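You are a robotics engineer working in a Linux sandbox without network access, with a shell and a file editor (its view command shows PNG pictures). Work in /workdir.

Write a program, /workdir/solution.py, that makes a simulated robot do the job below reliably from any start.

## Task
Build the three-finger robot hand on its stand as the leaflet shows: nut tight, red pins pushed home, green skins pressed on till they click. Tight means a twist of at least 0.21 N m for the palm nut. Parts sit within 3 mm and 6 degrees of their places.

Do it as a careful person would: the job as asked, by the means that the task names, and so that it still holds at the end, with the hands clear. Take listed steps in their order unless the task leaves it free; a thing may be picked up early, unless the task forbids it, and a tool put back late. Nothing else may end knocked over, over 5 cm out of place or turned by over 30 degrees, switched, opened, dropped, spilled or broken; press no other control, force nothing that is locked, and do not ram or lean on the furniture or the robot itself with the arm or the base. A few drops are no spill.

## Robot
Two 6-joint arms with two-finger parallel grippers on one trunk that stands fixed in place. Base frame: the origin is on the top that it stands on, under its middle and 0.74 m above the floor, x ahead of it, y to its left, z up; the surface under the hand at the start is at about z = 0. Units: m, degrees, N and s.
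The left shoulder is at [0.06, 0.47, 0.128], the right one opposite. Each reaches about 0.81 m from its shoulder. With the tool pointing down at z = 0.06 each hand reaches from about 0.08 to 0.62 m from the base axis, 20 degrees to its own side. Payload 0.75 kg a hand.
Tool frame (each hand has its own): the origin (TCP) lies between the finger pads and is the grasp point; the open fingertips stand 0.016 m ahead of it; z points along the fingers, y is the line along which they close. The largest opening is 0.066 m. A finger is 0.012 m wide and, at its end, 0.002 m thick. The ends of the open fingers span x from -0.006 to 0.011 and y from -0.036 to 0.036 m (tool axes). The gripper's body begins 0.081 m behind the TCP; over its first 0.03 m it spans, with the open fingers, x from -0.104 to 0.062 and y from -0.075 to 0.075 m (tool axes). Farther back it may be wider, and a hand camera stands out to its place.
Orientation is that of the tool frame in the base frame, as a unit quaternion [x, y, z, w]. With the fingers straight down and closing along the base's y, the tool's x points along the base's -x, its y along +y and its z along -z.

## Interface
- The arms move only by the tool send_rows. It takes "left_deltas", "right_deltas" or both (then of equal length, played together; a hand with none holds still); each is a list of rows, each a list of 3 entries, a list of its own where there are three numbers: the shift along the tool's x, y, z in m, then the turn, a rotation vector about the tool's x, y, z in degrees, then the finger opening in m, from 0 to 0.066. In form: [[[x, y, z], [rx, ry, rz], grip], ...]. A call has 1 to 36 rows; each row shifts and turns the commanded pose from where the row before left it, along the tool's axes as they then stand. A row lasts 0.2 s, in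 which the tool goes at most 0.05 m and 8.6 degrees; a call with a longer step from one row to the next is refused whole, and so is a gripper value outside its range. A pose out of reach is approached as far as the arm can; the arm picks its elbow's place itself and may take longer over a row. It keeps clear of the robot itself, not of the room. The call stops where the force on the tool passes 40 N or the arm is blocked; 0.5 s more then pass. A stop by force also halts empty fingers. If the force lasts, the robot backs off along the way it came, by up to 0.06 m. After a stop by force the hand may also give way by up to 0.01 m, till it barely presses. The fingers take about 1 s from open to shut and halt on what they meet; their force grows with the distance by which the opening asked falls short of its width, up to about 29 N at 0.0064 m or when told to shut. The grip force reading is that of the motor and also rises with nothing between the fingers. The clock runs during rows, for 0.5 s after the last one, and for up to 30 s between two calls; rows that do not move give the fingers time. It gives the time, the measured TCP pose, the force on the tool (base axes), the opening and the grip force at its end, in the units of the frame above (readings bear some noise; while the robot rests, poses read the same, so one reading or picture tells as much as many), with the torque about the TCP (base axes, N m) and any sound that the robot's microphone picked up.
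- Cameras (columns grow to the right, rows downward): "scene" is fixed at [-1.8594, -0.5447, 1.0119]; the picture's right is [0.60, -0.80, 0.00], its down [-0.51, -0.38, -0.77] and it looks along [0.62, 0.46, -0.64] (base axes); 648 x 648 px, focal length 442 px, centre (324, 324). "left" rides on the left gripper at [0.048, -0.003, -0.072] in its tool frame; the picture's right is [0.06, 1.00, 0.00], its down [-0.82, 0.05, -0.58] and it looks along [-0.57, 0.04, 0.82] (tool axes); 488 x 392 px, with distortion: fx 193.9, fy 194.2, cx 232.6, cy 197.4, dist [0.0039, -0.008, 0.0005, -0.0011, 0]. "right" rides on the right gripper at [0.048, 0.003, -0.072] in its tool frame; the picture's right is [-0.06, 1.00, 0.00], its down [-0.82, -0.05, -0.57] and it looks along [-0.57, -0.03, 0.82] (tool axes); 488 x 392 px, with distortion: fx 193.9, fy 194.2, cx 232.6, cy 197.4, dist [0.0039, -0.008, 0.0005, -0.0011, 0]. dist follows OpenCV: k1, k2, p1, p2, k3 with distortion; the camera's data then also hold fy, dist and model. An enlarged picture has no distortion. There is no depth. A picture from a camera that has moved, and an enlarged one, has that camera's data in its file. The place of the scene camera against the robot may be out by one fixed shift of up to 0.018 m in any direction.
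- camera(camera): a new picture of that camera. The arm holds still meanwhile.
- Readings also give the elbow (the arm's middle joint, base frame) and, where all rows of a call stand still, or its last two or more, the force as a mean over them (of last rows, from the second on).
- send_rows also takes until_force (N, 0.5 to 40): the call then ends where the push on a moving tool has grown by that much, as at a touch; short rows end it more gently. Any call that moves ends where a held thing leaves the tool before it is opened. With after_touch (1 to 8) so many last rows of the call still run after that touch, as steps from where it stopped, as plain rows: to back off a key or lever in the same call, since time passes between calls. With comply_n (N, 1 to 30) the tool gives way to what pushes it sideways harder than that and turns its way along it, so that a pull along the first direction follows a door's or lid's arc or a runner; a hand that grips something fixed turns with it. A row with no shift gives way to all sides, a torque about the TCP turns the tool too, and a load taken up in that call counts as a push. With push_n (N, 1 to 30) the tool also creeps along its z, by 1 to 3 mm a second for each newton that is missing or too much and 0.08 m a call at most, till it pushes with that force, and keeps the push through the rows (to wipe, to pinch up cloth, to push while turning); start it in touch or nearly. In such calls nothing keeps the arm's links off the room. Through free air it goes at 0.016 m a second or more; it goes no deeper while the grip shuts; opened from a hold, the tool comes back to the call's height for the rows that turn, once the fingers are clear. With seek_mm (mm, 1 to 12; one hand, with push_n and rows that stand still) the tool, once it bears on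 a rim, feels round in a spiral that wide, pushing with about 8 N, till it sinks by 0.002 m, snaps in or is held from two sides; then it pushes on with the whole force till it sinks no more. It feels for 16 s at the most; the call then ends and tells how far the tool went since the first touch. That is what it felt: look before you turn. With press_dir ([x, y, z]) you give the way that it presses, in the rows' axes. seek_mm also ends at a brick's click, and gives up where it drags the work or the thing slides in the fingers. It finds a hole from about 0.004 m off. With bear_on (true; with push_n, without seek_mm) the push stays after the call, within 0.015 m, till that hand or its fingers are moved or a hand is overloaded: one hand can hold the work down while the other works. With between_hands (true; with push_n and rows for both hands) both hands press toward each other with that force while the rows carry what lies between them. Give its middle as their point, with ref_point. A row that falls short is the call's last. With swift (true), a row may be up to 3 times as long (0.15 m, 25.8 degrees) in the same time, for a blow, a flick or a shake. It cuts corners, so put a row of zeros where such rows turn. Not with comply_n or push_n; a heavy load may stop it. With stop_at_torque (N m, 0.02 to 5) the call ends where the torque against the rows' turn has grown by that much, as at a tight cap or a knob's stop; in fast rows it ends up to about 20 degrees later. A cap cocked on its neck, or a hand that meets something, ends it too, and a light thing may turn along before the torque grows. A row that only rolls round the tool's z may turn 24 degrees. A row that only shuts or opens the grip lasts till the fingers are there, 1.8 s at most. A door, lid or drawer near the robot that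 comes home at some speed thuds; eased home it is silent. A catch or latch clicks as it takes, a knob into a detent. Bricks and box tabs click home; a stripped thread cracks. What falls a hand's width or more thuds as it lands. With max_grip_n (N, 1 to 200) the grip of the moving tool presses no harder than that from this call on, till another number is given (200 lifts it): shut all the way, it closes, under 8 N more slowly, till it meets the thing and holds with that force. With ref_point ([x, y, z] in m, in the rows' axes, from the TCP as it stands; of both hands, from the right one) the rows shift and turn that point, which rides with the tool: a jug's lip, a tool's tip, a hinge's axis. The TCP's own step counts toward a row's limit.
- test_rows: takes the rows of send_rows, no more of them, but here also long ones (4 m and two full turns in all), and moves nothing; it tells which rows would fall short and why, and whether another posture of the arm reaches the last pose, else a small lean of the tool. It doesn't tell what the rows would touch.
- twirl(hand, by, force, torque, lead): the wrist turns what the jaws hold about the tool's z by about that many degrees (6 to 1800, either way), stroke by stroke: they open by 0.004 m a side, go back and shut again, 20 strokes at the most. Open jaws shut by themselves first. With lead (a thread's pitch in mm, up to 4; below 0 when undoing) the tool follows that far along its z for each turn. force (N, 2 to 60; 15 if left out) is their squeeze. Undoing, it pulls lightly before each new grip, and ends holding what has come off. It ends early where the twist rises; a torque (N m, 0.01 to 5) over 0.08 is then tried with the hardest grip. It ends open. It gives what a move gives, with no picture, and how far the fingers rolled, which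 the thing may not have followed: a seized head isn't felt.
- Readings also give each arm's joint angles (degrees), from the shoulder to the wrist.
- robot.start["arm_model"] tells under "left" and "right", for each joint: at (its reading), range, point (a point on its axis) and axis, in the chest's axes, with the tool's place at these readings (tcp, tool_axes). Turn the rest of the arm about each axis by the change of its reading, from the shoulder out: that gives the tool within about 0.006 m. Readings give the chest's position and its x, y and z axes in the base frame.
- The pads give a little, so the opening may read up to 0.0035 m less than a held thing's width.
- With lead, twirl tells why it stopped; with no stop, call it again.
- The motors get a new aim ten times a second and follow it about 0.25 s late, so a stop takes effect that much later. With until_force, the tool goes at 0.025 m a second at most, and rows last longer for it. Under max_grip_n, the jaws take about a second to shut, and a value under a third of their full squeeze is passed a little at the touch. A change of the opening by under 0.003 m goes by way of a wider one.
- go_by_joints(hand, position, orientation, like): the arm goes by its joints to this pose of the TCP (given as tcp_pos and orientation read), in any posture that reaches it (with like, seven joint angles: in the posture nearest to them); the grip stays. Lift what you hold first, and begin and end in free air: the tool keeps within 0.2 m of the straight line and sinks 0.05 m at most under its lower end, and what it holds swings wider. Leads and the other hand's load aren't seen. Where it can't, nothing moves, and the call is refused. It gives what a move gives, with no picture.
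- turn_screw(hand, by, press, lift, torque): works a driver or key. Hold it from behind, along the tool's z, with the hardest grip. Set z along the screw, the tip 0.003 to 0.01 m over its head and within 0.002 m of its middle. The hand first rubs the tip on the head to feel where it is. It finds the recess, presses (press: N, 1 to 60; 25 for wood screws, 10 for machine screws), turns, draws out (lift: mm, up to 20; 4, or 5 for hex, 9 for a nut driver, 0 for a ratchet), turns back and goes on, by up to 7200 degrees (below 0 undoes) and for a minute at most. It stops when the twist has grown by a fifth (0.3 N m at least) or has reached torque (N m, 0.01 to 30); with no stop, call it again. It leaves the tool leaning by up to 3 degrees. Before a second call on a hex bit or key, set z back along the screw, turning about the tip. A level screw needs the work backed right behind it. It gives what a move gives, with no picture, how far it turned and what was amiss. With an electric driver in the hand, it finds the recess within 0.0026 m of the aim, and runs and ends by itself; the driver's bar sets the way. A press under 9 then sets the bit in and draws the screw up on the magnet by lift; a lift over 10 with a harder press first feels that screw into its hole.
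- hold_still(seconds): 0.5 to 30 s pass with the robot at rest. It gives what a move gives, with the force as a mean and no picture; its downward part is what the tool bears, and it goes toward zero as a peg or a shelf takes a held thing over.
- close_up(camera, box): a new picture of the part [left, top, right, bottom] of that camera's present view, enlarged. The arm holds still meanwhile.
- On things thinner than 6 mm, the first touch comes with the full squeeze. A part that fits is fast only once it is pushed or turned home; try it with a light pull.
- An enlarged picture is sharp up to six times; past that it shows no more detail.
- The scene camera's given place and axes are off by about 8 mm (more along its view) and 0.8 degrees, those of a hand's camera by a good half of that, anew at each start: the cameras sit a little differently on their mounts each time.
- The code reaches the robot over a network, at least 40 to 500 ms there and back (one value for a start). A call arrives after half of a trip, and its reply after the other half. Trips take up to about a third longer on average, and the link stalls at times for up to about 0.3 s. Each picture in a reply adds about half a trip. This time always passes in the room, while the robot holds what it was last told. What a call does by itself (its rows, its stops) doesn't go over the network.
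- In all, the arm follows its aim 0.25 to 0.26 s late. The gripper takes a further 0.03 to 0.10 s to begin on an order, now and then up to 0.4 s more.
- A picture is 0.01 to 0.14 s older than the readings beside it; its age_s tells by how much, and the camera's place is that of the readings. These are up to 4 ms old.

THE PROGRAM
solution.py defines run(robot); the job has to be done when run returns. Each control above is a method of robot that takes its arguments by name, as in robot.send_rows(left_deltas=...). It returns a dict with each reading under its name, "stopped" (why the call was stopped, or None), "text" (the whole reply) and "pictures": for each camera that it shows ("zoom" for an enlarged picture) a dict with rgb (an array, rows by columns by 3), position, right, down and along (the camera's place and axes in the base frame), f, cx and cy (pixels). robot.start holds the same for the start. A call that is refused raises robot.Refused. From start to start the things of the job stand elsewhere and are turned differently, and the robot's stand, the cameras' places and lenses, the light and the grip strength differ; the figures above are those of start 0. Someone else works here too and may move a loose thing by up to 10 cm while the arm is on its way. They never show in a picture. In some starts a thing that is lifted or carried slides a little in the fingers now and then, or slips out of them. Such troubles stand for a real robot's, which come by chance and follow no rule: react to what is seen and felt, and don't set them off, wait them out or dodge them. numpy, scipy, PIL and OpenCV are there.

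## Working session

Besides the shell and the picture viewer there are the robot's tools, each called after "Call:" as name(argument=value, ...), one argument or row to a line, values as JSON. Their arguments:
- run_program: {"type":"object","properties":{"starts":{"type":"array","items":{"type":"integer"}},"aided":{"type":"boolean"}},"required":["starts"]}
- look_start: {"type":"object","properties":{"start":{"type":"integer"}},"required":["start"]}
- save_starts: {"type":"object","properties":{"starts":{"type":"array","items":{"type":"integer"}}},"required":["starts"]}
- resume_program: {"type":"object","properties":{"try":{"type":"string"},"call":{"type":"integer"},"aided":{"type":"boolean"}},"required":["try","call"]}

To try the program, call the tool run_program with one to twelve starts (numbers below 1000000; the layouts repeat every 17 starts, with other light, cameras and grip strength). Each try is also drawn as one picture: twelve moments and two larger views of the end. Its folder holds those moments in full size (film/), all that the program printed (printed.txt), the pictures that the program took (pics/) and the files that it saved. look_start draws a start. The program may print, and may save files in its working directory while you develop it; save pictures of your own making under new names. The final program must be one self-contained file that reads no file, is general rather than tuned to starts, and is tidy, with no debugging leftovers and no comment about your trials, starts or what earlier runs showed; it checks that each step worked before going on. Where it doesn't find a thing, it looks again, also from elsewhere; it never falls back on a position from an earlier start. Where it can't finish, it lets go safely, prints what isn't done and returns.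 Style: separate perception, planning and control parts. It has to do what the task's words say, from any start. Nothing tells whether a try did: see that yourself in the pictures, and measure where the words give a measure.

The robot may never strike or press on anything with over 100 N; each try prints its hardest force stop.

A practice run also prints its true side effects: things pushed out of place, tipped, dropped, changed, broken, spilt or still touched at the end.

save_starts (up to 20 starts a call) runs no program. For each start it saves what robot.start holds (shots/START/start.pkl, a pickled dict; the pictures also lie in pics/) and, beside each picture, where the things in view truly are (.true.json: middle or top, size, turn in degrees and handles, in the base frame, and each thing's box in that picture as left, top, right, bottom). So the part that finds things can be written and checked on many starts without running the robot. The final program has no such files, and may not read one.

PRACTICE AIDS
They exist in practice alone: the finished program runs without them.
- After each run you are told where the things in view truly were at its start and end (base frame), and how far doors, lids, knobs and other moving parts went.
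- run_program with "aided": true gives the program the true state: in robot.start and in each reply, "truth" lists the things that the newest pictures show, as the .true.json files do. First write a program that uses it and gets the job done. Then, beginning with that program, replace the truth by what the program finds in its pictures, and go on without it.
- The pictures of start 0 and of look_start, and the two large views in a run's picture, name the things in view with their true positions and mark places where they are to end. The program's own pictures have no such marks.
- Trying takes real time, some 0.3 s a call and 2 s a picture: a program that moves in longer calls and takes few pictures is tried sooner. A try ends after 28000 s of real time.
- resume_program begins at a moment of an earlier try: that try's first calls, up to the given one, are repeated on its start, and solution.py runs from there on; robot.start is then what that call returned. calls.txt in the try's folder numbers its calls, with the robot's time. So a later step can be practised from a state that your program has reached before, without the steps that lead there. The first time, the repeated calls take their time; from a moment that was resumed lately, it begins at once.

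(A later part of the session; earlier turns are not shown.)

```bash
cd /workdir && cat dev/devtools.py dev/build.sh dev/lg.sh dev/v.py dev/lib.py dev/sub.py dev/plantest.py
```

```text
# ---- dev only ----
import pickle, time
np.set_printoptions(precision=2, suppress=True, linewidth=200)
def log(*a):
    with open("log.txt", "a") as f: print(*a, file=f)
_n = [0]
def snapshot(pic, items, blockers=(), name=""):
    im = cv2.resize(pic.rgb, None, fx=1.5, fy=1.5, interpolation=cv2.INTER_CUBIC)
    for shape, pose in items:
        pts, px, nr = edges_in(pic, pose, *visible_edges(shape, pose, blockers))
        if not len(pts): continue
        d, t = pic.crossings(px, nr, 2)
        ok = ((np.abs(d) < 1) & (t > 0.25)).any(1)
        for (u, v), o in zip((px + 0.5) * 1.5 - 0.5, ok):
            cv2.circle(im, (int(round(u * 16)), int(round(v * 16))), 12, (0, 255, 0) if o else (255, 0, 255), -1, cv2.LINE_AA, 4)
    im = np.ascontiguousarray(im[::-1, ::-1, ::-1])
    _n[0] += 1
    cv2.putText(im, "%d %s" % (_n[0], name), (4, 18), 0, 0.6, (0, 255, 255), 2)
    cv2.imwrite("v%03d.jpg" % _n[0], im)
    return _n[0]
_take, _sight, _search, _send = Eye.take, Eye.sight, Eye.search, Arm.send_steps
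def take(self, *a, **k):
    self.last = _take(self, *a, **k); return self.last
def sight(self, shape, pose, leeway, blockers=(), reach=12.0, about=None, guesses=()):
    self.last = None
    k = dict(reach=reach, about=about, guesses=guesses)
    fit = _sight(self, shape, pose, leeway, blockers, **k)
    if self.last is not None:
        n = snapshot(self.last, [(shape, fit.pose)], blockers, "%.2f" % fit.score)
        pickle.dump((self.last.rgb, self.last.f, self.last.centre, vars(shape), pose, leeway, [(vars(b), p) for b, p in blockers], k, fit.pose, self.pose), open("s%03d.pkl" % n, "wb"))
        log("  sight v%03d x%.1f score %.2f n %d" % (n, self.last.f / 194, fit.score, fit.count), "off", offset_of(inverse(pose) @ fit.pose))
    return fit
def search(self, shape, poses, reach, blockers=(), **k):
    t = time.process_time()
    fit = _search(self, shape, poses, reach, blockers, **k)
    n = snapshot(self.last, [(shape, fit.pose)], blockers, "search %.2f" % fit.score)
    pickle.dump((self.last.rgb, self.last.f, self.last.centre, vars(shape), poses, reach, [(vars(b), p) for b, p in blockers], k, fit.pose, self.pose), open("s%03d.pkl" % n, "wb"))
    log("  search v%03d score %.2f n %d" % (n, fit.score, fit.count), offset_of(self.pose @ fit.pose), "%.1fs" % (time.process_time() - t))
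    return fit
def send(self, commands, command, **k):
    went = _send(self, commands, command, **k)
    r = self.reply
    extra = [l for l in r["text"].split("\n") if not l.startswith(("left", "right", "chest", "clock", "truth"))]
    log("    t%.0f %s rows %d at" % (r["clock"], self.side[0], len(commands)), self.pose[:3, 3], "lead", self.friction.lead, "F", self.force, "gap %.1f" % self.gap, k or "", r["stopped"] or "", " ".join(extra)[:300])
    return went
Eye.take, Eye.sight, Eye.search, Arm.send_steps = take, sight, search, send

import io, base64, zlib
class Counted:
    def __init__(self, robot, n=0):
        self._r, self.n, self.start, self.Refused = robot, n, robot.start, robot.Refused
        self.seen_truth = {}
    def __getattr__(self, name):
        f = getattr(self._r, name)
        def g(**k):
            r = f(**k); self.n += 1
            snd = {k2: v for k2, v in r.items() if not k2.startswith(("left", "right", "chest")) and k2 not in ("clock", "text", "pictures", "truth", "stopped")}
            if name == "close_up" and r.get("truth"):
                with open("truth.txt", "a") as f2:
                    for e in r["truth"]: print(self.n, "t%.0f" % r.get("clock", -1), "v%03d" % (_n[0] + 1), e["name"], np.array(e["centre"]) * 1000, e.get("yaw"), e.get("tilt"), file=f2)
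            if snd and name != "close_up": log("  EXTRA", self.n, str(snd)[:300])
            if name not in ("send_rows", "close_up", "camera"):
                extra = [l for l in r["text"].split("\n") if not l.startswith(("left", "right", "chest", "clock", "truth"))]
                log("  CALL", self.n, name, k, r.get("stopped"), " | ".join(extra)[:600])
            return r
        return g
KINDS = {k.name: k for k in (KNUCKLE, COVER, NUT, LINK, PIN, CORE, SKIN)}
def checkpoint(robot, obj, parts, name):
    class P(pickle.Pickler):
        def persistent_id(self, o):
            if o is robot: return ("robot",)
            if isinstance(o, type) and globals().get(o.__name__) is o and o is not Rotation: return ("class", o.__name__)
            if isinstance(o, Kind): return ("kind", o.name)
            if isinstance(o, Part): return ("part", [p is o for p in parts].index(True), {k: v for k, v in vars(o).items() if k not in ("kind", "seat", "slot")})
            if isinstance(o, Picture): return ("lens", o.f, o.centre, o.size)
            if isinstance(o, dict) and "pictures" in o: return ("reply",)
    b = io.BytesIO(); P(b).dump(obj)
    open("ck_%s_%d.bin" % (name, robot.n), "wb").write(zlib.compress(b.getvalue()))
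    log("CHECKPOINT", name, robot.n)
def restore(robot, blob, parts):
    class U(pickle.Unpickler):
        def persistent_load(self, i):
            if i[0] == "robot": return robot
            if i[0] == "class": return globals()[i[1]]
            if i[0] == "kind": return KINDS[i[1]]
            if i[0] == "part": vars(parts[i[1]]).update(i[2]); return parts[i[1]]
            if i[0] == "reply": return robot.start
            p = Picture.__new__(Picture); p.f, p.centre, p.size = i[1:]; return p
    return U(io.BytesIO(zlib.decompress(base64.b64decode(blob)))).load()
def truth_of(robot, name=None):
    r = robot.camera(camera="scene")
    return [(t["name"], t["centre"], t["yaw"], t["tilt"], t["foot_top_z"]) for t in r.get("truth", []) if name is None or name in t["name"]]
RESUME = None


def _wrap(cls, name, after=None, before=None):
    f = getattr(cls, name)
    def g(self, *a, **k):
        if before: before(self, *a)
        try:
            r = f(self, *a, **k)
        except Trouble as t:
            log("TROUBLE in", name, t); raise
        if after: after(self, r, *a)
        return r
    setattr(cls, name, g)
def _begin(h, p, *a): log("PART", p.kind.name, h.everything.index(p), p.state, "t%.0f" % h.arm.reply["clock"], "call", h.arm.robot.n)
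for _m in ("fetch", "fit", "finish", "look_for"): _wrap(Hand, _m, before=_begin)
_wrap(Hand, "take_hold", lambda h, r, *a: log("HOLD", r, offset_of(h.held) if r else "", "gap %.1f" % h.arm.gap, h.arm.reply[h.arm.side + "_grasp_force"], "lean %.0f" % (180 - lean(h.arm.pose)), "base %.0f" % base_room(h.arm, h.arm.pose, 35), h.arm.joints))
_wrap(Hand, "aim", lambda h, seat, p: log("AIMED", h.misfit(seat), "lean %.0f" % (180 - lean(h.arm.pose)), "room %.1f" % h.built().clearance(carry(h.tool_over(seat, PIN_SHORT * (p.kind is PIN)), finger_points(h.arm.gap, 4))), "strain %.1f" % strain(h.arm, h.arm.pose), "stand", h.stand[:2, 3], "%.1f" % heading(h.stand)))
_wrap(Hand, "enter", lambda h, r, p, seat: log("ENTER", h.misfit(seat)))
_wrap(Hand, "press", lambda h, r, p, seat: log("PRESS", h.misfit(seat), h.arm.heard))
_wrap(Hand, "inspect", lambda h, r, p: log("INSPECT", None if r is None else offset_of(inverse(h.stand @ p.seat) @ r)))
_wrap(Hand, "regrip_nut", lambda h, r, *a: log("REGRIP", "%.2f" % r, "gap %.1f" % h.arm.gap))
_wrap(Hand, "tighten", lambda h, r: log("TWIST %.3f" % r))
_wrap(Arm, "seek", lambda a, r, *x: log("SEEK", a.reply["stopped"]))
_wrap(Calibration, "learn", lambda c, r, *a: log("  learn %.0f" % c.surprise, c.state[:12]) if c.surprise > 20 else None)
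_install, _run, _hands = install, run, []
def install(hand, part):
    if hand not in _hands: _hands.append(hand)
    if part.state == "built": return
    _install(hand, part)
    checkpoint(hand.arm.robot, _hands, hand.everything, "%02d" % hand.everything.index(part))
def resume(robot):
    palm, digits = leaflet()
    parts = palm + digits
    hands = restore(robot, RESUME[1], parts)
    for k, (side, board, share) in enumerate((("left", make_knuckle_kit(), palm), ("right", make_finger_kit(), digits))):
        if k + 1 < len(hands): continue
        if k < len(hands):
            hand = hands[k]; hand.board, hand.parts, hand.everything = board, share, parts
            hand.eye.mount_score = 1
        else:
            hand = Hand(robot, side, board, share, parts); hand.find_kit(); hand.find_stand(stand)
        _hands[:] = hands[:k]
        try:
            for part in share: install(hand, part)
        finally:
            leave(hand)
        stand = hand.stand
def final_truth(robot):
    seen = dict(robot.seen_truth)
    for e in robot.camera(camera="scene").get("truth", []):
        log("END", e["name"], np.array(e["centre"]) * 1000, e.get("yaw"), e.get("tilt"))
def run(robot):
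    import traceback
    robot = Counted(robot, RESUME[0] if RESUME else 0)
    try:
        (main if "main" in globals() else resume if RESUME else _run)(robot)
    except Exception as e:
        log(traceback.format_exc())
        print("EXC", repr(e)[:150])
    final_truth(robot)
#!/bin/bash
# build.sh [files...] [runs/X/ck_name_N.bin]
cd /workdir; cat src/*.py > solution.py
for f in "$@"; do
  case $f in
    *.bin) n=${f##*_}; echo "RESUME = (${n%.bin}, '$(base64 -w0 $f)')" >> solution.py;;
    *) cat $f >> solution.py;;
  esac
done
python3 -m py_compile solution.py && echo built
#!/bin/bash
# lg.sh RUN_start 'from regex' nlines [all]
f=$(ls -d /workdir/runs/$1)/log.txt
if [ -n "$4" ]; then c="cat"; else c="grep -v ^....t[0-9]"; fi
$c $f | awk -v r="$2" '$0 ~ r {on=1} on' | sed 's/  */ /g; s/\[ /[/g' | cut -c1-${W:-170} | head -$3
#!/usr/bin/env python3
# v.py RUNPREFIX cols scale n1 n2 ... : montage of debug views -> /tmp/m.png
import sys, glob, cv2, numpy as np
d = sorted(glob.glob('/workdir/runs/' + sys.argv[1] + '*'))[0]; cols = int(sys.argv[2]); sc = float(sys.argv[3])
ns = []
for a in sys.argv[4:]:
    ns += list(range(int(a.split('-')[0]), int(a.split('-')[-1]) + 1))
ims = [cv2.imread('%s/v%03d.jpg' % (d, n)) for n in ns]
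ims = [cv2.resize(i, None, fx=sc, fy=sc, interpolation=cv2.INTER_AREA) for i in ims if i is not None]
h = max(i.shape[0] for i in ims); w = max(i.shape[1] for i in ims)
M = np.zeros((h * ((len(ims) + cols - 1) // cols), w * cols, 3), np.uint8)
for k, i in enumerate(ims): M[k // cols * h:k // cols * h + i.shape[0], k % cols * w:k % cols * w + i.shape[1]] = i
cv2.imwrite('/tmp/m.png', M)
import glob, os, pickle, sys
import numpy as np, cv2
np.set_printoptions(precision=2, suppress=True, linewidth=200)
_src = ''.join(open(f).read() for f in sorted(glob.glob('/workdir/src/*.py')))
exec(compile(_src, 'src', 'exec'), globals())

def cam_pose(p):
    T = np.eye(4)
    T[:3, :3] = Rotation.from_matrix(np.array([p['right'], p['down'], p['along']]).T).as_matrix()
    T[:3, 3] = np.array(p['position']) * 1000
    return T

def overlay(pic, items, scale=2, blockers=(), gain=1.0, crop=None):
    im = np.clip(255 * (pic.rgb / 255.) ** (1 / gain), 0, 255).astype(np.uint8)
    im = cv2.resize(im, None, fx=scale, fy=scale, interpolation=cv2.INTER_CUBIC)
    for k, (shape, pose) in enumerate(items):
        others = [it for j, it in enumerate(items) if j != k] + list(blockers)
        pts, px, nr = edges_in(pic, pose, *visible_edges(shape, pose, others))
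        if not len(pts): continue
        d, t = pic.crossings(px, nr, 2)
        ok = ((np.abs(d) < 1) & (t > 0.25)).any(1)
        for (u, v), o in zip((px + 0.5) * scale - 0.5, ok):
            cv2.circle(im, (int(round(u * 16)), int(round(v * 16))), 14, (0, 255, 0) if o else (255, 0, 255), -1, cv2.LINE_AA, 4)
    if crop is not None:
        im = im[int(crop[1]*scale):int(crop[3]*scale), int(crop[0]*scale):int(crop[2]*scale)]
    return im[::-1, ::-1]

def sheet(ims, cols=2, out='/tmp/m.png', labels=None):
    h = max(i.shape[0] for i in ims); w = max(i.shape[1] for i in ims)
    rows = (len(ims) + cols - 1) // cols
    M = np.zeros((h * rows, w * cols, 3), np.uint8)
    for k, i in enumerate(ims):
        y, x = (k // cols) * h, (k % cols) * w
        M[y:y + i.shape[0], x:x + i.shape[1]] = i
        cv2.putText(M, str(labels[k] if labels else k), (x + 3, y + 14), 0, 0.5, (255, 255, 0), 1)
    cv2.imwrite(out, M[..., ::-1])

def tool_pose(r, h):
    T = np.eye(4); T[:3, :3] = Rotation.from_quat(r[h + '_orientation']).as_matrix(); T[:3, 3] = np.array(r[h + '_tcp_pos']) * 1000
    return T

def load_sight(path):
    rgb, f, centre, shape, pose, leeway, blockers, k, fitted, cam = pickle.load(open(path, 'rb'))
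    def mk(v):
        s = Shape(); s.__dict__.update(v); return s
    pic = Picture(dict(rgb=rgb, f=f, cx=centre[0] + 0.5, cy=centre[1] + 0.5))
    return pic, mk(shape), pose, leeway, [(mk(b), p) for b, p in blockers], k, fitted, cam
def sub(p, a, b):
    p = '/workdir/' + p
    s = open(p).read(); assert s.count(a) == 1, (p, s.count(a), a); open(p, 'w').write(s.replace(a, b))
A, B, C, D, P, E, F = ['src/' + n + '.py' for n in 'a_geometry b_parts c_vision d_eye d_plan e_control f_job'.split()]
import sys, json, time; sys.path.insert(0,'/workdir/dev')
from lib import *
class R: pass
def layout(n):
    r=R(); r.start=pickle.load(open('/workdir/shots/%d/start.pkl'%n,'rb'))
    th=[]
    for c in ('scene','left','right'): th+=json.load(open('/workdir/shots/%d/pics/000_%s.true.json'%(n,c)))['things']
    g=lambda name:[t for t in th if t['name']==name]
    P=lambda t:shift(t['centre'][0]*1000,t['centre'][1]*1000)@spin(z=t['yaw'])
    st=P(g('palm stand')[0])@spin(z=90)
    A=P(g('palm cover')[0])@shift(38,-38.2)
    if g('finger kit board'): Bk=P(g('finger kit board')[0])
    else:
        ls=sorted(g('finger link'),key=lambda t:t['centre'][1]); Bk=P(ls[-1])@shift(62,-80)
    return r,st,A,Bk
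if __name__=='__main__':
  for n in map(int,sys.argv[1:]):
    r,st,A,Bk=layout(n)
    palm,digits=leaflet(); parts=palm+digits
    out=[]; t0=time.time()
    for side,kit,share in (('left',A,palm),('right',Bk,digits)):
        h=Hand.__new__(Hand); h.arm=Arm(r,side); h.everything=parts; h.stand=st
        for p in share:
            try:
                g,w=choose_grasp(h.arm,p.kind,kit@p.slot,st@p.seat,h.built(),h.skyline())
                tool=kit@p.slot@g
                c,seat=best_seating(h.arm,p.kind,st@p.seat,inverse(g),h.built(),h.skyline())
                s=strain(h.arm,tool,w+SPARE)
                out.append('%s%d/%d%s'%(p.kind.name[:2],s,c,'(%d,%d)'%(180-lean(tool),base_room(h.arm,tool,w+SPARE)) if s>1 else '(%d)'%(180-lean(tool)) if lean(tool)<179 else ''))
            except Trouble: out.append(p.kind.name+' NONE')
            p.state='built'
    print(n,Bk[:2,3].round(),' '.join(out),'%.0fs'%(time.time()-t0),flush=True)
```

```bash
cd /workdir && ls runs | tail -20 && for s in 7 8 9 10 11 13 14 16; do echo "== $s"; dev/lg.sh 023_start$s 'PART cover' 400 | grep -E "HOLD|AIMED|ENTER|SEEK|PRESS|INSPECT|TROUBLE|PART (nut|link)" | head -9; done
```

```text
015_start0
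015_start1
015_start2
015_start3
016_start1
016_start2
017_start1
018_start1
019_start2
020_start1
021_start1
022_start0
023_start10
023_start11
023_start13
023_start14
023_start16
023_start7
023_start8
023_start9
== 7
HOLD True [9.74 0. 28.46 -173.73 -0.15 46.23] gap 29.0 33.3 lean 30 base 66 [49.93 -1.72 138.77 31.67 65.12 -141.38]
AIMED [0.03 -0.21 36.3 -0.14 0.01 0.05] lean 30 room 4.5 strain 0.0 stand [224.55 -19.86] -26.0
SEEK stopped in row 3 (left hand): it sank and bears again, or is held from two sides; the commanded pose is now the measured one
ENTER [-3.77 -1.1 24.59 -1.07 1.94 0.07]
TROUBLE in press it sticks short of its seat
TROUBLE in fit it sticks short of its seat
AIMED [0.07 0.67 35.59 0. 0.05 -0.24] lean 29 room 4.4 strain 0.0 stand [223.14 -16.84] -25.9
SEEK None
ENTER [3.27 -0.96 28.22 -0.95 2.2 -0.05]
== 8
HOLD True [-1.65 0. 29.37 -0.13 159.98 -0.4 ] gap 29.3 29.5 lean 20 base 64 [57.16 -5.02 139.31 18.03 55.85 46.86]
AIMED [-0.43 -0.15 35.76 0.1 0.08 -0.02] lean 20 room 4.0 strain 0.0 stand [156.1 -12.73] 6.0
SEEK stopped in row 3 (left hand): it sank and bears again, or is held from two sides; the commanded pose is now the measured one
ENTER [2.05 -1.64 22.59 -2.17 0.68 2.47]
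TROUBLE in press it sticks short of its seat
TROUBLE in fit it sticks short of its seat
AIMED [-0.43 0.2 38.02 0.12 -0.07 -0.02] lean 16 room 3.1 strain 0.0 stand [156.41 -12.3 ] 6.1
SEEK stopped in row 3 (left hand): it sank and bears again, or is held from two sides; the commanded pose is now the measured one
ENTER [1.6 -1.88 23.69 -0.53 -0.28 1.2 ]
== 9
HOLD True [9.88 0. 27.51 76.42 -132.15 -20.35] gap 28.3 27.3 lean 30 base 82 [89.26 4.7 130.23 -14.25 71.34 154.47]
AIMED [0.05 0.06 36.11 0.22 -0.01 0.03] lean 30 room 4.3 strain 0.0 stand [180.37 -5.11] -21.1
ENTER [0.52 -0.92 27.27 0.29 0.11 -0.09]
PRESS [0.08 -1.08 -0.2 -0.29 0.26 -0.23] []
INSPECT [-0.13 0.31 -4.26 0.17 0.34 -0.33]
HOLD True [9.98 -0. 27.57 -76.35 -132.18 20.57] gap 28.3 27.0 lean 30 base 314 [74.35 13.38 107.21 10.4 29.14 -13.23]
TROUBLE in finish it was not seated
AIMED [0.18 0.29 36.7 0.14 -0.25 -0.18] lean 30 room 4.1 strain 0.0 stand [180.38 -5.05] -20.9
ENTER [-0.76 -0.24 25.78 -0.03 -0.06 -0.5 ]
== 10
HOLD True [9.81 0. 27. 76. -132.33 -20.58] gap 28.1 33.0 lean 31 base 97 [88.22 7.47 127.83 -22.54 70.58 153.93]
AIMED [-0.1 0.63 37.61 0.17 -0.13 0.11] lean 31 room 2.3 strain 0.0 stand [167.53 -70.16] 4.3
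SEEK None
TROUBLE in enter it does not go in
TROUBLE in fit it does not go in
TROUBLE in aim a move fell short
TROUBLE in fit a move fell short
AIMED [-0.21 0.18 35.9 -0.05 0.19 -0.06] lean 34 room 1.2 strain 0.0 stand [167.08 -70.01] 3.9
SEEK None
== 11
HOLD True [9.86 0. 27.76 76.58 -132.21 -20.19] gap 28.1 27.2 lean 30 base 93 [87.94 6.12 128.78 -17.56 69.62 151.33]
AIMED [0.16 -0.34 35.43 -0.03 -0.16 0.16] lean 30 room 4.1 strain 0.0 stand [155.53 -36.75] 28.3
SEEK None
ENTER [0.17 2.07 30.45 0.1 -1.12 -4.61]
TROUBLE in press it sticks short of its seat
TROUBLE in fit it sticks short of its seat
TROUBLE in aim a move fell short
TROUBLE in fit a move fell short
AIMED [0.33 0.21 35.56 0.18 -0.07 -0.02] lean 31 room 1.6 strain 0.0 stand [156.05 -36.59] 28.5
== 13
HOLD True [9.87 0. 27.95 76.18 -132.13 -20.64] gap 27.8 33.0 lean 30 base 88 [86.72 5.81 128.87 -15.1 71.23 153.08]
AIMED [0.04 -0.47 35.85 -0.13 -0.14 0.09] lean 30 room 4.0 strain 0.0 stand [160.09 -18.97] -31.7
SEEK None
ENTER [0.08 0.21 29.95 1.78 -0.87 2.75]
TROUBLE in press it sticks short of its seat
TROUBLE in fit it sticks short of its seat
AIMED [0.2 0.16 35.01 0.17 -0.23 0.6 ] lean 38 room 3.5 strain 0.0 stand [159.6 -17.73] -32.0
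SEEK None
TROUBLE in enter it does not go in
== 14
HOLD True [-2.67 0. 28.83 0.37 160.01 -0.46] gap 29.1 32.6 lean 20 base 77 [49.57 -1.08 134.74 15.85 60.73 36.82]
AIMED [0.57 0.01 35.53 -0.27 0.02 -0.1 ] lean 20 room 3.7 strain 0.0 stand [138.92 -37.5 ] 0.7
SEEK stopped in row 3 (left hand): it sank and bears again, or is held from two sides; the commanded pose is now the measured one
ENTER [-2.43 0.36 27.7 0.35 2.64 -1. ]
PRESS [0.48 -0.65 -1.52 -0.3 -0.38 0.33] []
INSPECT [-0.45 0.4 -1.38 0.94 0.82 -0.37]
PART nut 4 kit t274 call 117
HOLD True [-0.87 0. 20.99 -127.09 127.39 0.1 ] gap 29.0 33.3 lean 0 base 167 [70.07 7.72 121.62 -1.49 50.6 67.51]
PART nut 4 held t299 call 124
== 16
HOLD True [-2.31 0. 28.57 0.07 159.95 -0.29] gap 29.3 19.8 lean 20 base 107 [48.97 4.07 128.02 18.4 60.81 35.25]
AIMED [-0.64 0.23 35.32 0.11 0.02 -0.19] lean 19 room 3.9 strain 0.0 stand [194.15 -23.23] 21.4
SEEK stopped in row 3 (left hand): it sank and bears again, or is held from two sides; the commanded pose is now the measured one
ENTER [2.5 1.48 24.14 -2.15 0.95 0.76]
PRESS [-0.6 0.35 -3.23 0.43 0.04 0.23] []
INSPECT [-0.18 0.36 0.04 0.18 0.7 -0.53]
PART nut 4 kit t240 call 114
HOLD True [-0.21 0. 22.11 127.37 -127.14 0.08] gap 29.3 19.9 lean 0 base 195 [68.14 11.82 115.01 0.81 50.95 64.82]
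PART nut 4 held t257 call 120
```

```bash
cd /workdir && W=250 dev/lg.sh 023_start10 'PART nut' 75 all
```

```text
PART nut 4 kit t313 call 138
 t322 l rows 24 at [140.06 139.75 75.22] lead [0.28 0.47 0.01 -0.02 0.28 0.35] F [0.5 -0.5 -2. ] gap 41.0 
 sight v049 x2.3 score 0.93 n 119 off [2.57 0.59 1.06 0.21 -0. -0. ]
 t326 l rows 12 at [138.89 138.56 29.69] lead [0.07 0.35 -0.21 0.04 0.16 0.1 ] F [-0.3 2.9 -2.2] gap 41.0 
 t327 l rows 1 at [139.09 138.36 29.89] lead [0.06 0.2 -0.06 0.02 0.04 0.09] F [-0.3 3.4 0.1] gap 28.9 
HOLD True [0.48 0. 22.19 127.02 -127.14 0.17] gap 28.9 33.0 lean 1 base 178 [76.89 8.85 119.99 -3.81 50.39 73.73]
 t329 l rows 10 at [138.81 138.48 60.12] lead [-0.08 0.02 0.02 0.09 -0.1 -0. ] F [-0.1 2.1 -2.8] gap 28.9 
 t332 l rows 8 at [139.23 137.6 85.21] lead [-0. -0.05 0.08 0.07 0.14 0.06] F [1.6 -5.3 0.7] gap 28.9 
PART nut 4 held t332 call 144
 sight v050 x1.7 score 0.87 n 113 off [0.05 0.38 -0.58 0.5 -0.34 0. ]
 t337 l rows 22 at [168.6 -70.85 118.71] lead [-0.05 -0.58 0.67 0.19 -0.44 0.1 ] F [-3.2 14. -5. ] gap 28.9 
 sight v051 x1.8 score 0.71 n 795 off [-0.71 0.9 -0.01 0.41 -0.24 -0.07]
 sight v052 x1.7 score 0.90 n 115 off [-0.04 0.14 0.22 0.8 0.14 0. ]
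 t340 l rows 5 at [166.51 -71.05 111.19] lead [-0.06 -0.54 0.38 -0.15 -0.19 -0.07] F [-1.3 4.3 -2.3] gap 28.9 
 sight v053 x1.9 score 0.73 n 809 off [-0.2 0.38 -0.08 0.19 0. 0.05]
 t342 l rows 5 at [167.54 -70.5 101.71] lead [-0.07 -0.52 -0.31 0.21 0.39 -0.12] F [4.2 -16.8 4.8] gap 28.9 
 t343 l rows 4 at [167.14 -69.09 103.95] lead [-0.01 -0.34 -0.22 0.02 -0.14 -0.05] F [0.4 -4.6 -1.3] gap 28.9 
 t345 l rows 4 at [167.44 -71.19 106.15] lead [0.02 -0.13 -0.18 -0.1 0.41 -0.03] F [1.6 -6.5 -1.4] gap 28.9 
 t346 l rows 4 at [167.33 -69.76 108.33] lead [-0.02 -0.05 0.09 0.06 -0.26 -0.04] F [-1.2 5.1 -3.6] gap 28.9 
 t348 l rows 4 at [167.63 -70.06 109.23] lead [0.01 -0.05 0.25 0.05 -0.31 -0.01] F [-2. 11.3 -4.9] gap 28.9 
AIMED [-0.37 0.23 13.86 0.03 0.12 0.02] lean 1 room 11.7 strain 4.9 stand [167.16 -69.64] 3.5
 t350 l rows 9 at [167.14 -69.24 105.63] lead [0. -0.39 0.41 -0.03 -0.66 -0.11] F [3.7 -14.9 5.9] gap 28.9 
 EXTRA 157 {'the left tool went since the first touch': [0.0106, -0.0043, -0.0065], 'stopped in row 3 (left hand)': 'it sank and bears again, or is held from two sides; the commanded pose is now the measured one'}
 t362 l rows 3 at [177.78 -73.88 98.84] lead [0. 0. 0. 0. 0. 0.] F [3.5 -10. 4.5] gap 26.9 {'push_n': 10, 'seek_mm': 3, 'press_dir': [-0.02020396322198656, 0.007291198200737454, 0.9997692925417163]} stopped in row 3 (left hand): it sank and bears aga
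SEEK stopped in row 3 (left hand): it sank and bears again, or is held from two sides; the commanded pose is now the measured one
ENTER [5.87 10.45 3.56 0.89 -4.28 0.77]
 t363 l rows 4 at [177.98 -73.89 98.84] lead [0.02 -0.01 0.02 -0. -0.01 0.02] F [2.2 -9.4 3.3] gap 26.9 
 t370 l rows 23 at [163.41 -79.13 103.97] lead [-1.28 0.39 0.21 -0.89 0.07 -0.21] F [-4.1 -9. 4.9] gap 26.9 {'stop_at_torque': 0.15} 
 t372 l rows 4 at [163.11 -79.83 103.88] lead [-0.02 -0.09 0.15 -0.08 0.04 0.15] F [-0.5 0.1 -1. ] gap 26.9 
 t373 l rows 1 at [162.81 -79.73 103.78] lead [-0.04 -0.05 0.05 -0.08 0.09 0.12] F [1.2 -6.1 1.5] gap 36.3 
 t377 l rows 17 at [162.7 -78.52 102.48] lead [0.01 -0.07 -0.14 -0.1 0. 0.31] F [-0.2 5.7 -3.2] gap 36.3 
 sight v054 x1.8 score 0.34 n 119 off [-0.26 -2.97 -0.32 0. -0. -0. ]
TROUBLE in regrip_nut it is not on the stud
TROUBLE in fit it is not on the stud
PART nut 4 placed t377 call 163
 sight v055 x1.9 score 0.75 n 745 off [-0.11 0.87 0.4 -0.18 -0.23 -0.06]
 sight v056 x1.9 score 0.84 n 49 off [-0.09 -0.54 -12.1 -0.12 0.44 0. ]
INSPECT [-0.09 -0.54 -12.1 -0.12 0.44 0. ]
 t387 l rows 26 at [166.03 -68.74 118.8 ] lead [-0.06 -0.2 -1.22 0.03 0.75 0.23] F [3.2 -17.3 2.7] gap 41.0 
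 sight v057 x2.2 score 0.85 n 97 off [-0.46 1.01 -0.37 -0. -0.01 0. ]
 t390 l rows 10 at [167.42 -69.15 87.38] lead [0.13 0.32 0.51 -0.02 -0.45 0.03] F [-1.8 6.8 0.2] gap 40.6 
 t391 l rows 4 at [167.43 -68.76 87.15] lead [0.1 0.56 0.01 0.08 -0.08 -0.02] F [-0.5 6.1 -2.3] gap 41.0 
 t393 l rows 4 at [167.43 -68.86 87.15] lead [0.1 0.53 0.07 0.08 -0.11 -0.14] F [0.7 -0.1 2.3] gap 41.0 
 t394 l rows 4 at [167.52 -69.25 87.88] lead [0.13 0.29 0.65 -0.02 -0.58 -0.07] F [1.1 -1.1 6.8] gap 40.6 
 t396 l rows 4 at [167.73 -68.77 86.85] lead [0.13 0.54 -0. 0.08 -0.04 0. ] F [-1.5 11.1 -1.7] gap 41.0 
 t397 l rows 4 at [167.93 -68.96 87.65] lead [0.15 0.48 0.25 0.08 -0.24 -0.08] F [-2.7 16. -3.2] gap 41.0 
 t398 l rows 4 at [168.13 -69.15 87.43] lead [0.12 0.43 0.31 0.19 -0.22 -0. ] F [-1.8 14.6 0. ] gap 41.0 
 t400 l rows 4 at [168.13 -69.25 87.23] lead [0.12 0.4 0.34 0.2 -0.22 -0.12] F [-0.3 1.8 5.2] gap 40.6 
 t402 l rows 4 at [168.33 -69.27 87.15] lead [0.19 0.48 0.16 0.06 -0.03 0.07] F [0.2 5.7 3.2] gap 40.6 
 t403 l rows 4 at [168.13 -68.96 86.75] lead [0.16 0.34 0.35 0.1 -0.3 -0.07] F [-0.5 8.2 2.1] gap 41.0 
 t404 l rows 1 at [167.83 -69.06 86.75] lead [0.13 0.29 0.33 0.1 -0.32 -0.1 ] F [-0.9 10.9 0.9] gap 28.1 
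HOLD True [1.98 0. 26.08 0.35 -179.85 0.58] gap 28.1 32.8 lean 0 base 391 [78.75 43.57 50.43 -3.23 85.39 83.97]
 t406 l rows 4 at [167.83 -68.64 87.13] lead [-0.04 0.02 0.03 0.13 -0.15 -0.04] F [-1.6 10.1 -3.5] gap 28.1 
 EXTRA 180 {'stopped in row 4 (left hand)': 'the torque grew by the amount asked; the commanded pose is now the measured one'}
 t407 l rows 64 at [168.16 -69.06 86.73] lead [0. 0. 0. 0. 0. 0.] F [2.1 -13.8 6.2] gap 26.9 {'stop_at_torque': 0.15} stopped in row 4 (left hand): the torque grew by the amount asked; the commanded pose is now the measured one stopped in row 4 (left
 t409 l rows 5 at [167.76 -69.05 86.85] lead [0. 0.03 -0.04 -0.12 0.01 -1.34] F [-2.6 10.5 -3.4] gap 26.9 
 t411 l rows 5 at [167.67 -69.04 87.65] lead [-0.01 0.08 0.03 -0.12 -0.08 -3.04] F [-2.5 10.2 -4. ] gap 26.9 
 t412 l rows 5 at [167.77 -69.12 87.77] lead [0.03 -0.05 0.29 -0.21 -0.3 -3.77] F [-2.1 6.6 -3.4] gap 27.3 
TWIST 0.418
 t414 l rows 4 at [167.67 -68.94 87.79] lead [0.03 0.02 -0.03 -0.11 -0.03 -0.53] F [-0.2 6.6 -2.4] gap 27.3 
 t415 l rows 1 at [167.77 -68.66 86.09] lead [0.05 0.07 -0.44 -0.11 0.34 -0.53] F [2.2 -11. 2.5] gap 36.3 
 t418 l rows 12 at [167.28 -68.58 128.6 ] lead [-0.06 -0.37 0.2 -0.03 -0.22 -0.86] F [-1.7 8.2 -3.8] gap 36.3 
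TROUBLE in finish it was not home
PART nut 4 placed t418 call 186
 sight v058 x1.9 score 0.77 n 1051 off [-0.28 0.56 -0.1 -0.07 0.24 -0.26]
 sight v059 x2.2 score 0.83 n 93 off [-0.26 0.1 -12.84 -0.35 -0.34 -0. ]
INSPECT [-0.26 0.1 -12.84 -0.35 -0.34 -0. ]
 t424 l rows 12 at [164.52 -67.82 125.4 ] lead [-0.11 0.2 -0.52 -0.14 0.21 -1.16] F [-1.6 3. -1.9] gap 41.3 
 sight v060 x2.3 score 0.83 n 94 off [-0.08 -0.14 0.04 0.05 0.01 0. ]
 t428 l rows 11 at [168.15 -69.53 87.23] lead [0.14 0.22 0.74 0.13 -0.49 -0.03] F [0.6 -4.5 6.6] gap 40.6 
 t429 l rows 4 at [168.26 -69.35 87.13] lead [0.16 0.5 0.21 0.09 -0. 0.09] F [1.5 -6.4 7.2] gap 40.6 
 t430 l rows 4 at [168.16 -69.05 87.13] lead [0.15 0.48 0.25 0.11 -0.14 0.08] F [-3.1 14.1 -2.4] gap 41.0 
 t432 l rows 4 at [168.26 -69.25 86.83] lead [0.17 0.52 0.11 0.09 0.07 0.09] F [-0.6 5.1 4.6] gap 40.6 
 t434 l rows 4 at [168.46 -68.97 86.55] lead [0.23 0.57 -0.03 -0.02 0.15 0.04] F [-2.2 11.1 1.1] gap 41.0 
 t435 l rows 4 at [168.46 -68.97 86.55] lead [0.23 0.46 0.18 -0. -0.06 0.05] F [-1.4 8.4 2.4] gap 41.0 
```

```bash
cd /workdir && head -5 runs/023_start10/truth.txt; grep -E "knuckle|palm stand" runs/023_start10/truth.txt | awk '$1>=75 && $1<=100' | head -24; W=200 dev/lg.sh 023_start10 'PART cover 3 held' 22 all
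```

```text
2 t-1 v001 palm stand [177. -67.  42.] -85.0 0
2 t-1 v001 palm cover [138. 248.  19.] -95.0 0
2 t-1 v001 knuckle [ 41. 285.  28.] -95.0 0
2 t-1 v001 finger link [ 219. -199.   42.] -86.0 0
2 t-1 v001 knuckle [ 35. 219.  28.] -95.0 0
81 t-1 v027 palm stand [177. -67.  42.] -85.0 0
81 t-1 v027 knuckle [215. -64.  61.] -175.0 0
81 t-1 v027 knuckle [155. -36.  61.] -55.0 0
81 t-1 v027 knuckle [ 161. -101.   61.] -115.0 0
82 t-1 v028 palm stand [177. -67.  42.] -85.0 0
82 t-1 v028 knuckle [215. -64.  61.] -175.0 0
82 t-1 v028 knuckle [155. -36.  61.] -55.0 0
82 t-1 v028 knuckle [ 161. -101.   61.] -115.0 0
82 t-1 v028 knuckle kit board [ 96. 214.   8.] -95.0 0
85 t-1 v029 palm stand [177. -67.  42.] -85.0 0
85 t-1 v029 knuckle [215. -64.  61.] -175.0 0
85 t-1 v029 knuckle [155. -36.  61.] -55.0 0
85 t-1 v029 knuckle [ 161. -101.   61.] -115.0 0
85 t-1 v029 knuckle kit board [ 96. 214.   8.] -95.0 0
90 t-1 v030 palm stand [177. -67.  42.] -85.0 0
90 t-1 v030 knuckle [215. -64.  61.] -175.0 0
90 t-1 v030 knuckle [155. -36.  61.] -55.0 0
90 t-1 v030 knuckle [ 161. -101.   61.] -115.0 0
90 t-1 v030 knuckle kit board [ 96. 214.   8.] -95.0 0
92 t-1 v031 palm stand [177. -67.  42.] -85.0 0
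92 t-1 v031 knuckle [215. -64.  61.] -175.0 0
92 t-1 v031 knuckle [155. -36.  61.] -55.0 0
92 t-1 v031 knuckle [ 161. -101.   61.] -115.0 0
92 t-1 v031 knuckle kit board [ 96. 214.   8.] -95.0 0
PART cover 3 held t190 call 89
 sight v030 x1.6 score 0.80 n 395 off [-0.25 -0.46 0.39 0.13 0.2 -2.14]
 t197 l rows 32 at [163.04 -66.61 121.88] lead [-0.13 -0.63 0.42 -0.15 -0.6 0.17] F [0.3 1. -1. ] gap 26.9 
 sight v031 x1.9 score 0.73 n 114 off [0.8 -0.87 -0.91 -0.45 0.06 0.47]
 sight v032 x1.6 score 0.72 n 415 off [0.29 0.37 -3.67 -0.97 0.17 -4.62]
 sight v033 x1.5 score 0.81 n 417 off [0.39 0.4 -3.85 -1.02 -0.14 -4.83]
 t201 l rows 9 at [163.46 -64.84 120.95] lead [-0.04 0.02 -0.37 0.06 0.15 -0.17] F [0.3 -2.1 -0.9] gap 26.9 
 sight v034 x1.9 score 0.86 n 123 off [-0.17 0.67 0.2 0.05 -0.05 -0.18]
 t203 l rows 4 at [163.46 -65.23 117.8 ] lead [0.01 0.17 -0.12 -0.12 0.04 0.06] F [0.1 7. -2.8] gap 26.9 
 t204 l rows 4 at [163.01 -65.63 118.1 ] lead [-0.03 0.26 -0.25 -0.05 0.33 0.02] F [-0.3 4.1 -2.7] gap 26.9 
 t206 l rows 4 at [163.16 -65.43 118. ] lead [-0.02 0.19 -0.1 -0.14 0.07 -0.11] F [0.2 0.5 -1.1] gap 26.9 
 t208 l rows 4 at [164.28 -65.72 118.56] lead [0.02 0.14 0.02 0.16 -0.01 -0.16] F [0.6 -0.2 -1.2] gap 26.9 
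AIMED [-0.1 0.63 37.61 0.17 -0.13 0.11] lean 31 room 2.3 strain 0.0 stand [167.53 -70.16] 4.3
 t210 l rows 10 at [163.96 -66.8 112.49] lead [-0.02 1.4 0.51 0.14 -0.19 0.28] F [-2.7 0.6 9.4] gap 26.9 
 EXTRA 102 {'the left tool went since the first touch': [0.0009, 0.0014, -0.0004]}
 t227 l rows 3 at [164.97 -65.36 111.91] lead [1.03 3.32 -3.33 -1.12 5.59 4.67] F [-5. 7.9 10.3] gap 26.9 {'push_n': 10, 'seek_mm': 3, 'press_dir': [0.5248738194371818, -0.0028519419928300376, 0.85117
SEEK None
TROUBLE in enter it does not go in
 t230 l rows 12 at [168.41 -61.14 115.35] lead [1.51 1.35 -3.81 -1.95 4.96 5.16] F [-0.8 3.4 -2.2] gap 26.9 
TROUBLE in fit it does not go in
PART cover 3 held t230 call 103
 sight v035 x1.7 score 0.78 n 428 off [-1.01 -0.97 0.2 -2.53 2.84 0.26]
```

```bash
cd /workdir && ls runs/ | head -40 | tr '\n' ' '; ls runs/011*/ | head -20; for s in 7 8 9 10 11 13 14 16; do echo "== $s"; dev/lg.sh 023_start$s 'PART knuckle 0' 400 | awk '/PART cover/{exit} {print}' | grep -E "ENTER|SEEK|INSPECT" | cut -c1-60 | tr '\n' ';'; echo; done
```

```text
002_start0 003_start0 004_start0 005_start0 006_start0 007_start1 007_start2 007_start3 007_start4 008_start0 009_start1 009_start3 010_start5 010_start6 011_start5 012_start3 012_start6 013_start3 013_start6 014_start1 015_start0 015_start1 015_start2 015_start3 016_start1 016_start2 017_start1 018_start1 019_start2 020_start1 021_start1 022_start0 023_start10 023_start11 023_start13 023_start14 023_start16 023_start7 023_start8 023_start9 calls.txt
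film
film.png
log.txt
pics
printed.txt
solution.py
== 7
ENTER [0.1 -1.5 5.57 -0.35 -0.19 -0.09];INSPECT [-0.49 -0.01 1.26 -0.11 0.31 0.13];SEEK stopped in row 3 (left hand): it sank and bears again, ;ENTER [0.3 -0.32 0.43 1.03 -1.12 -0.08];INSPECT [0.33 0.55 0.44 -0.05 -0.08 0.04];ENTER [-0.58 0.23 4.15 -0.05 -0. 0.17];INSPECT [-0.34 -1.15 0.37 -1.65 0.23 0.05];
== 8
ENTER [-0.11 0.16 2.69 0.19 -0.03 -0.13];INSPECT [-0.61 0.11 0.76 -0.44 0.14 -0.2 ];ENTER [0.14 -0.15 4.64 -0.06 -0.27 -0.03];INSPECT [0.37 0.1 0.92 0.11 0.06 0.05];ENTER [-0.07 0.03 5.42 0.02 -0.17 -0.22];INSPECT [-0.08 -1.06 0.34 -1.24 0.47 0. ];
== 9
ENTER [-0.07 -0.58 2.15 0.04 -0.07 -0.06];INSPECT [-0.14 -1.1 0.86 -1.05 -0.04 0.06];ENTER [-0.02 0.16 3.85 -0.02 -0.03 -0.05];INSPECT [-0.28 0.19 0.76 0.15 -0.11 0. ];ENTER [0.36 -0.02 4.06 -0.02 0.1 0.01];INSPECT [0.36 -0.42 0.68 0.34 -0.02 0.13];
== 10
ENTER [-0.41 -0.1 4.13 0.13 0.01 0.1 ];INSPECT [0.04 1.19 0.32 1.07 0.17 0.03];ENTER [-0.35 0.38 3.25 0.1 -0.17 -0.07];INSPECT [0.37 0.21 1.46 0.04 -0.18 -0.16];ENTER [-0.01 -0.22 3.07 -0.11 0.15 -0.09];INSPECT [0.41 -0.09 -0.26 0.05 -0.15 0.36];
== 11
ENTER [-0.57 -0.94 3.8 -0.09 0.16 -0.03];INSPECT [0.08 -0.15 0.46 -0.53 -0.91 -0.17];SEEK stopped in row 3 (left hand): it sank and bears again, ;ENTER [1.08 -1.4 0.2 -1.01 -0.76 -0.05];INSPECT [0.25 0.96 0.5 1.52 -0.03 -0.05];ENTER [-0.22 -0.39 2.83 0.04 0.27 0.07];INSPECT [0.18 -0.4 0.11 -0.26 -0.49 -0.08];
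== 13
SEEK None;ENTER [-0.43 0.17 1.48 0.06 0.11 0.28];INSPECT [0.13 -1.02 0.69 -1.13 0.08 0.13];ENTER [-0.37 -0.02 2.79 -0.08 -0.32 -0.23];INSPECT [-0.44 0.05 0.83 -0. -0.07 0.07];SEEK stopped in row 3 (left hand): it sank and bears again, ;ENTER [0.17 0.65 0.46 0.83 -0.36 -0.02];INSPECT [-0.16 -1.16 0.58 -0.98 -0.05 0.19];
== 14
ENTER [-0.41 0.01 4.38 0.27 0.12 0.21];INSPECT [0.03 1.14 0.58 0.99 0.09 -0.16];ENTER [0.43 -0.41 4.84 -0.05 -0.08 -0.1 ];INSPECT [-0.37 0.61 0.9 -0.04 0.09 -0.14];SEEK stopped in row 3 (left hand): it sank and bears again, ;ENTER [0.34 0.39 0.75 2.08 -1.12 -0.13];INSPECT [0.43 -2.03 1.08 -1.43 -0.3 -0.37];
== 16
ENTER [-0.12 -0.43 3.63 0.1 -0. -0.07];INSPECT [0.54 -0.43 0.53 -0.61 -0.46 -0.15];ENTER [0.3 -0.58 3.01 -0. 0.06 -0.14];INSPECT [-0.18 0.55 0.82 0.02 -0.03 0.01];SEEK stopped in row 3 (left hand): it sank and bears again, ;ENTER [1.81 -0.76 -0.83 0.49 -1.67 0.05];INSPECT [0.17 -0.43 0.03 0.51 -0.7 -0.27];
```

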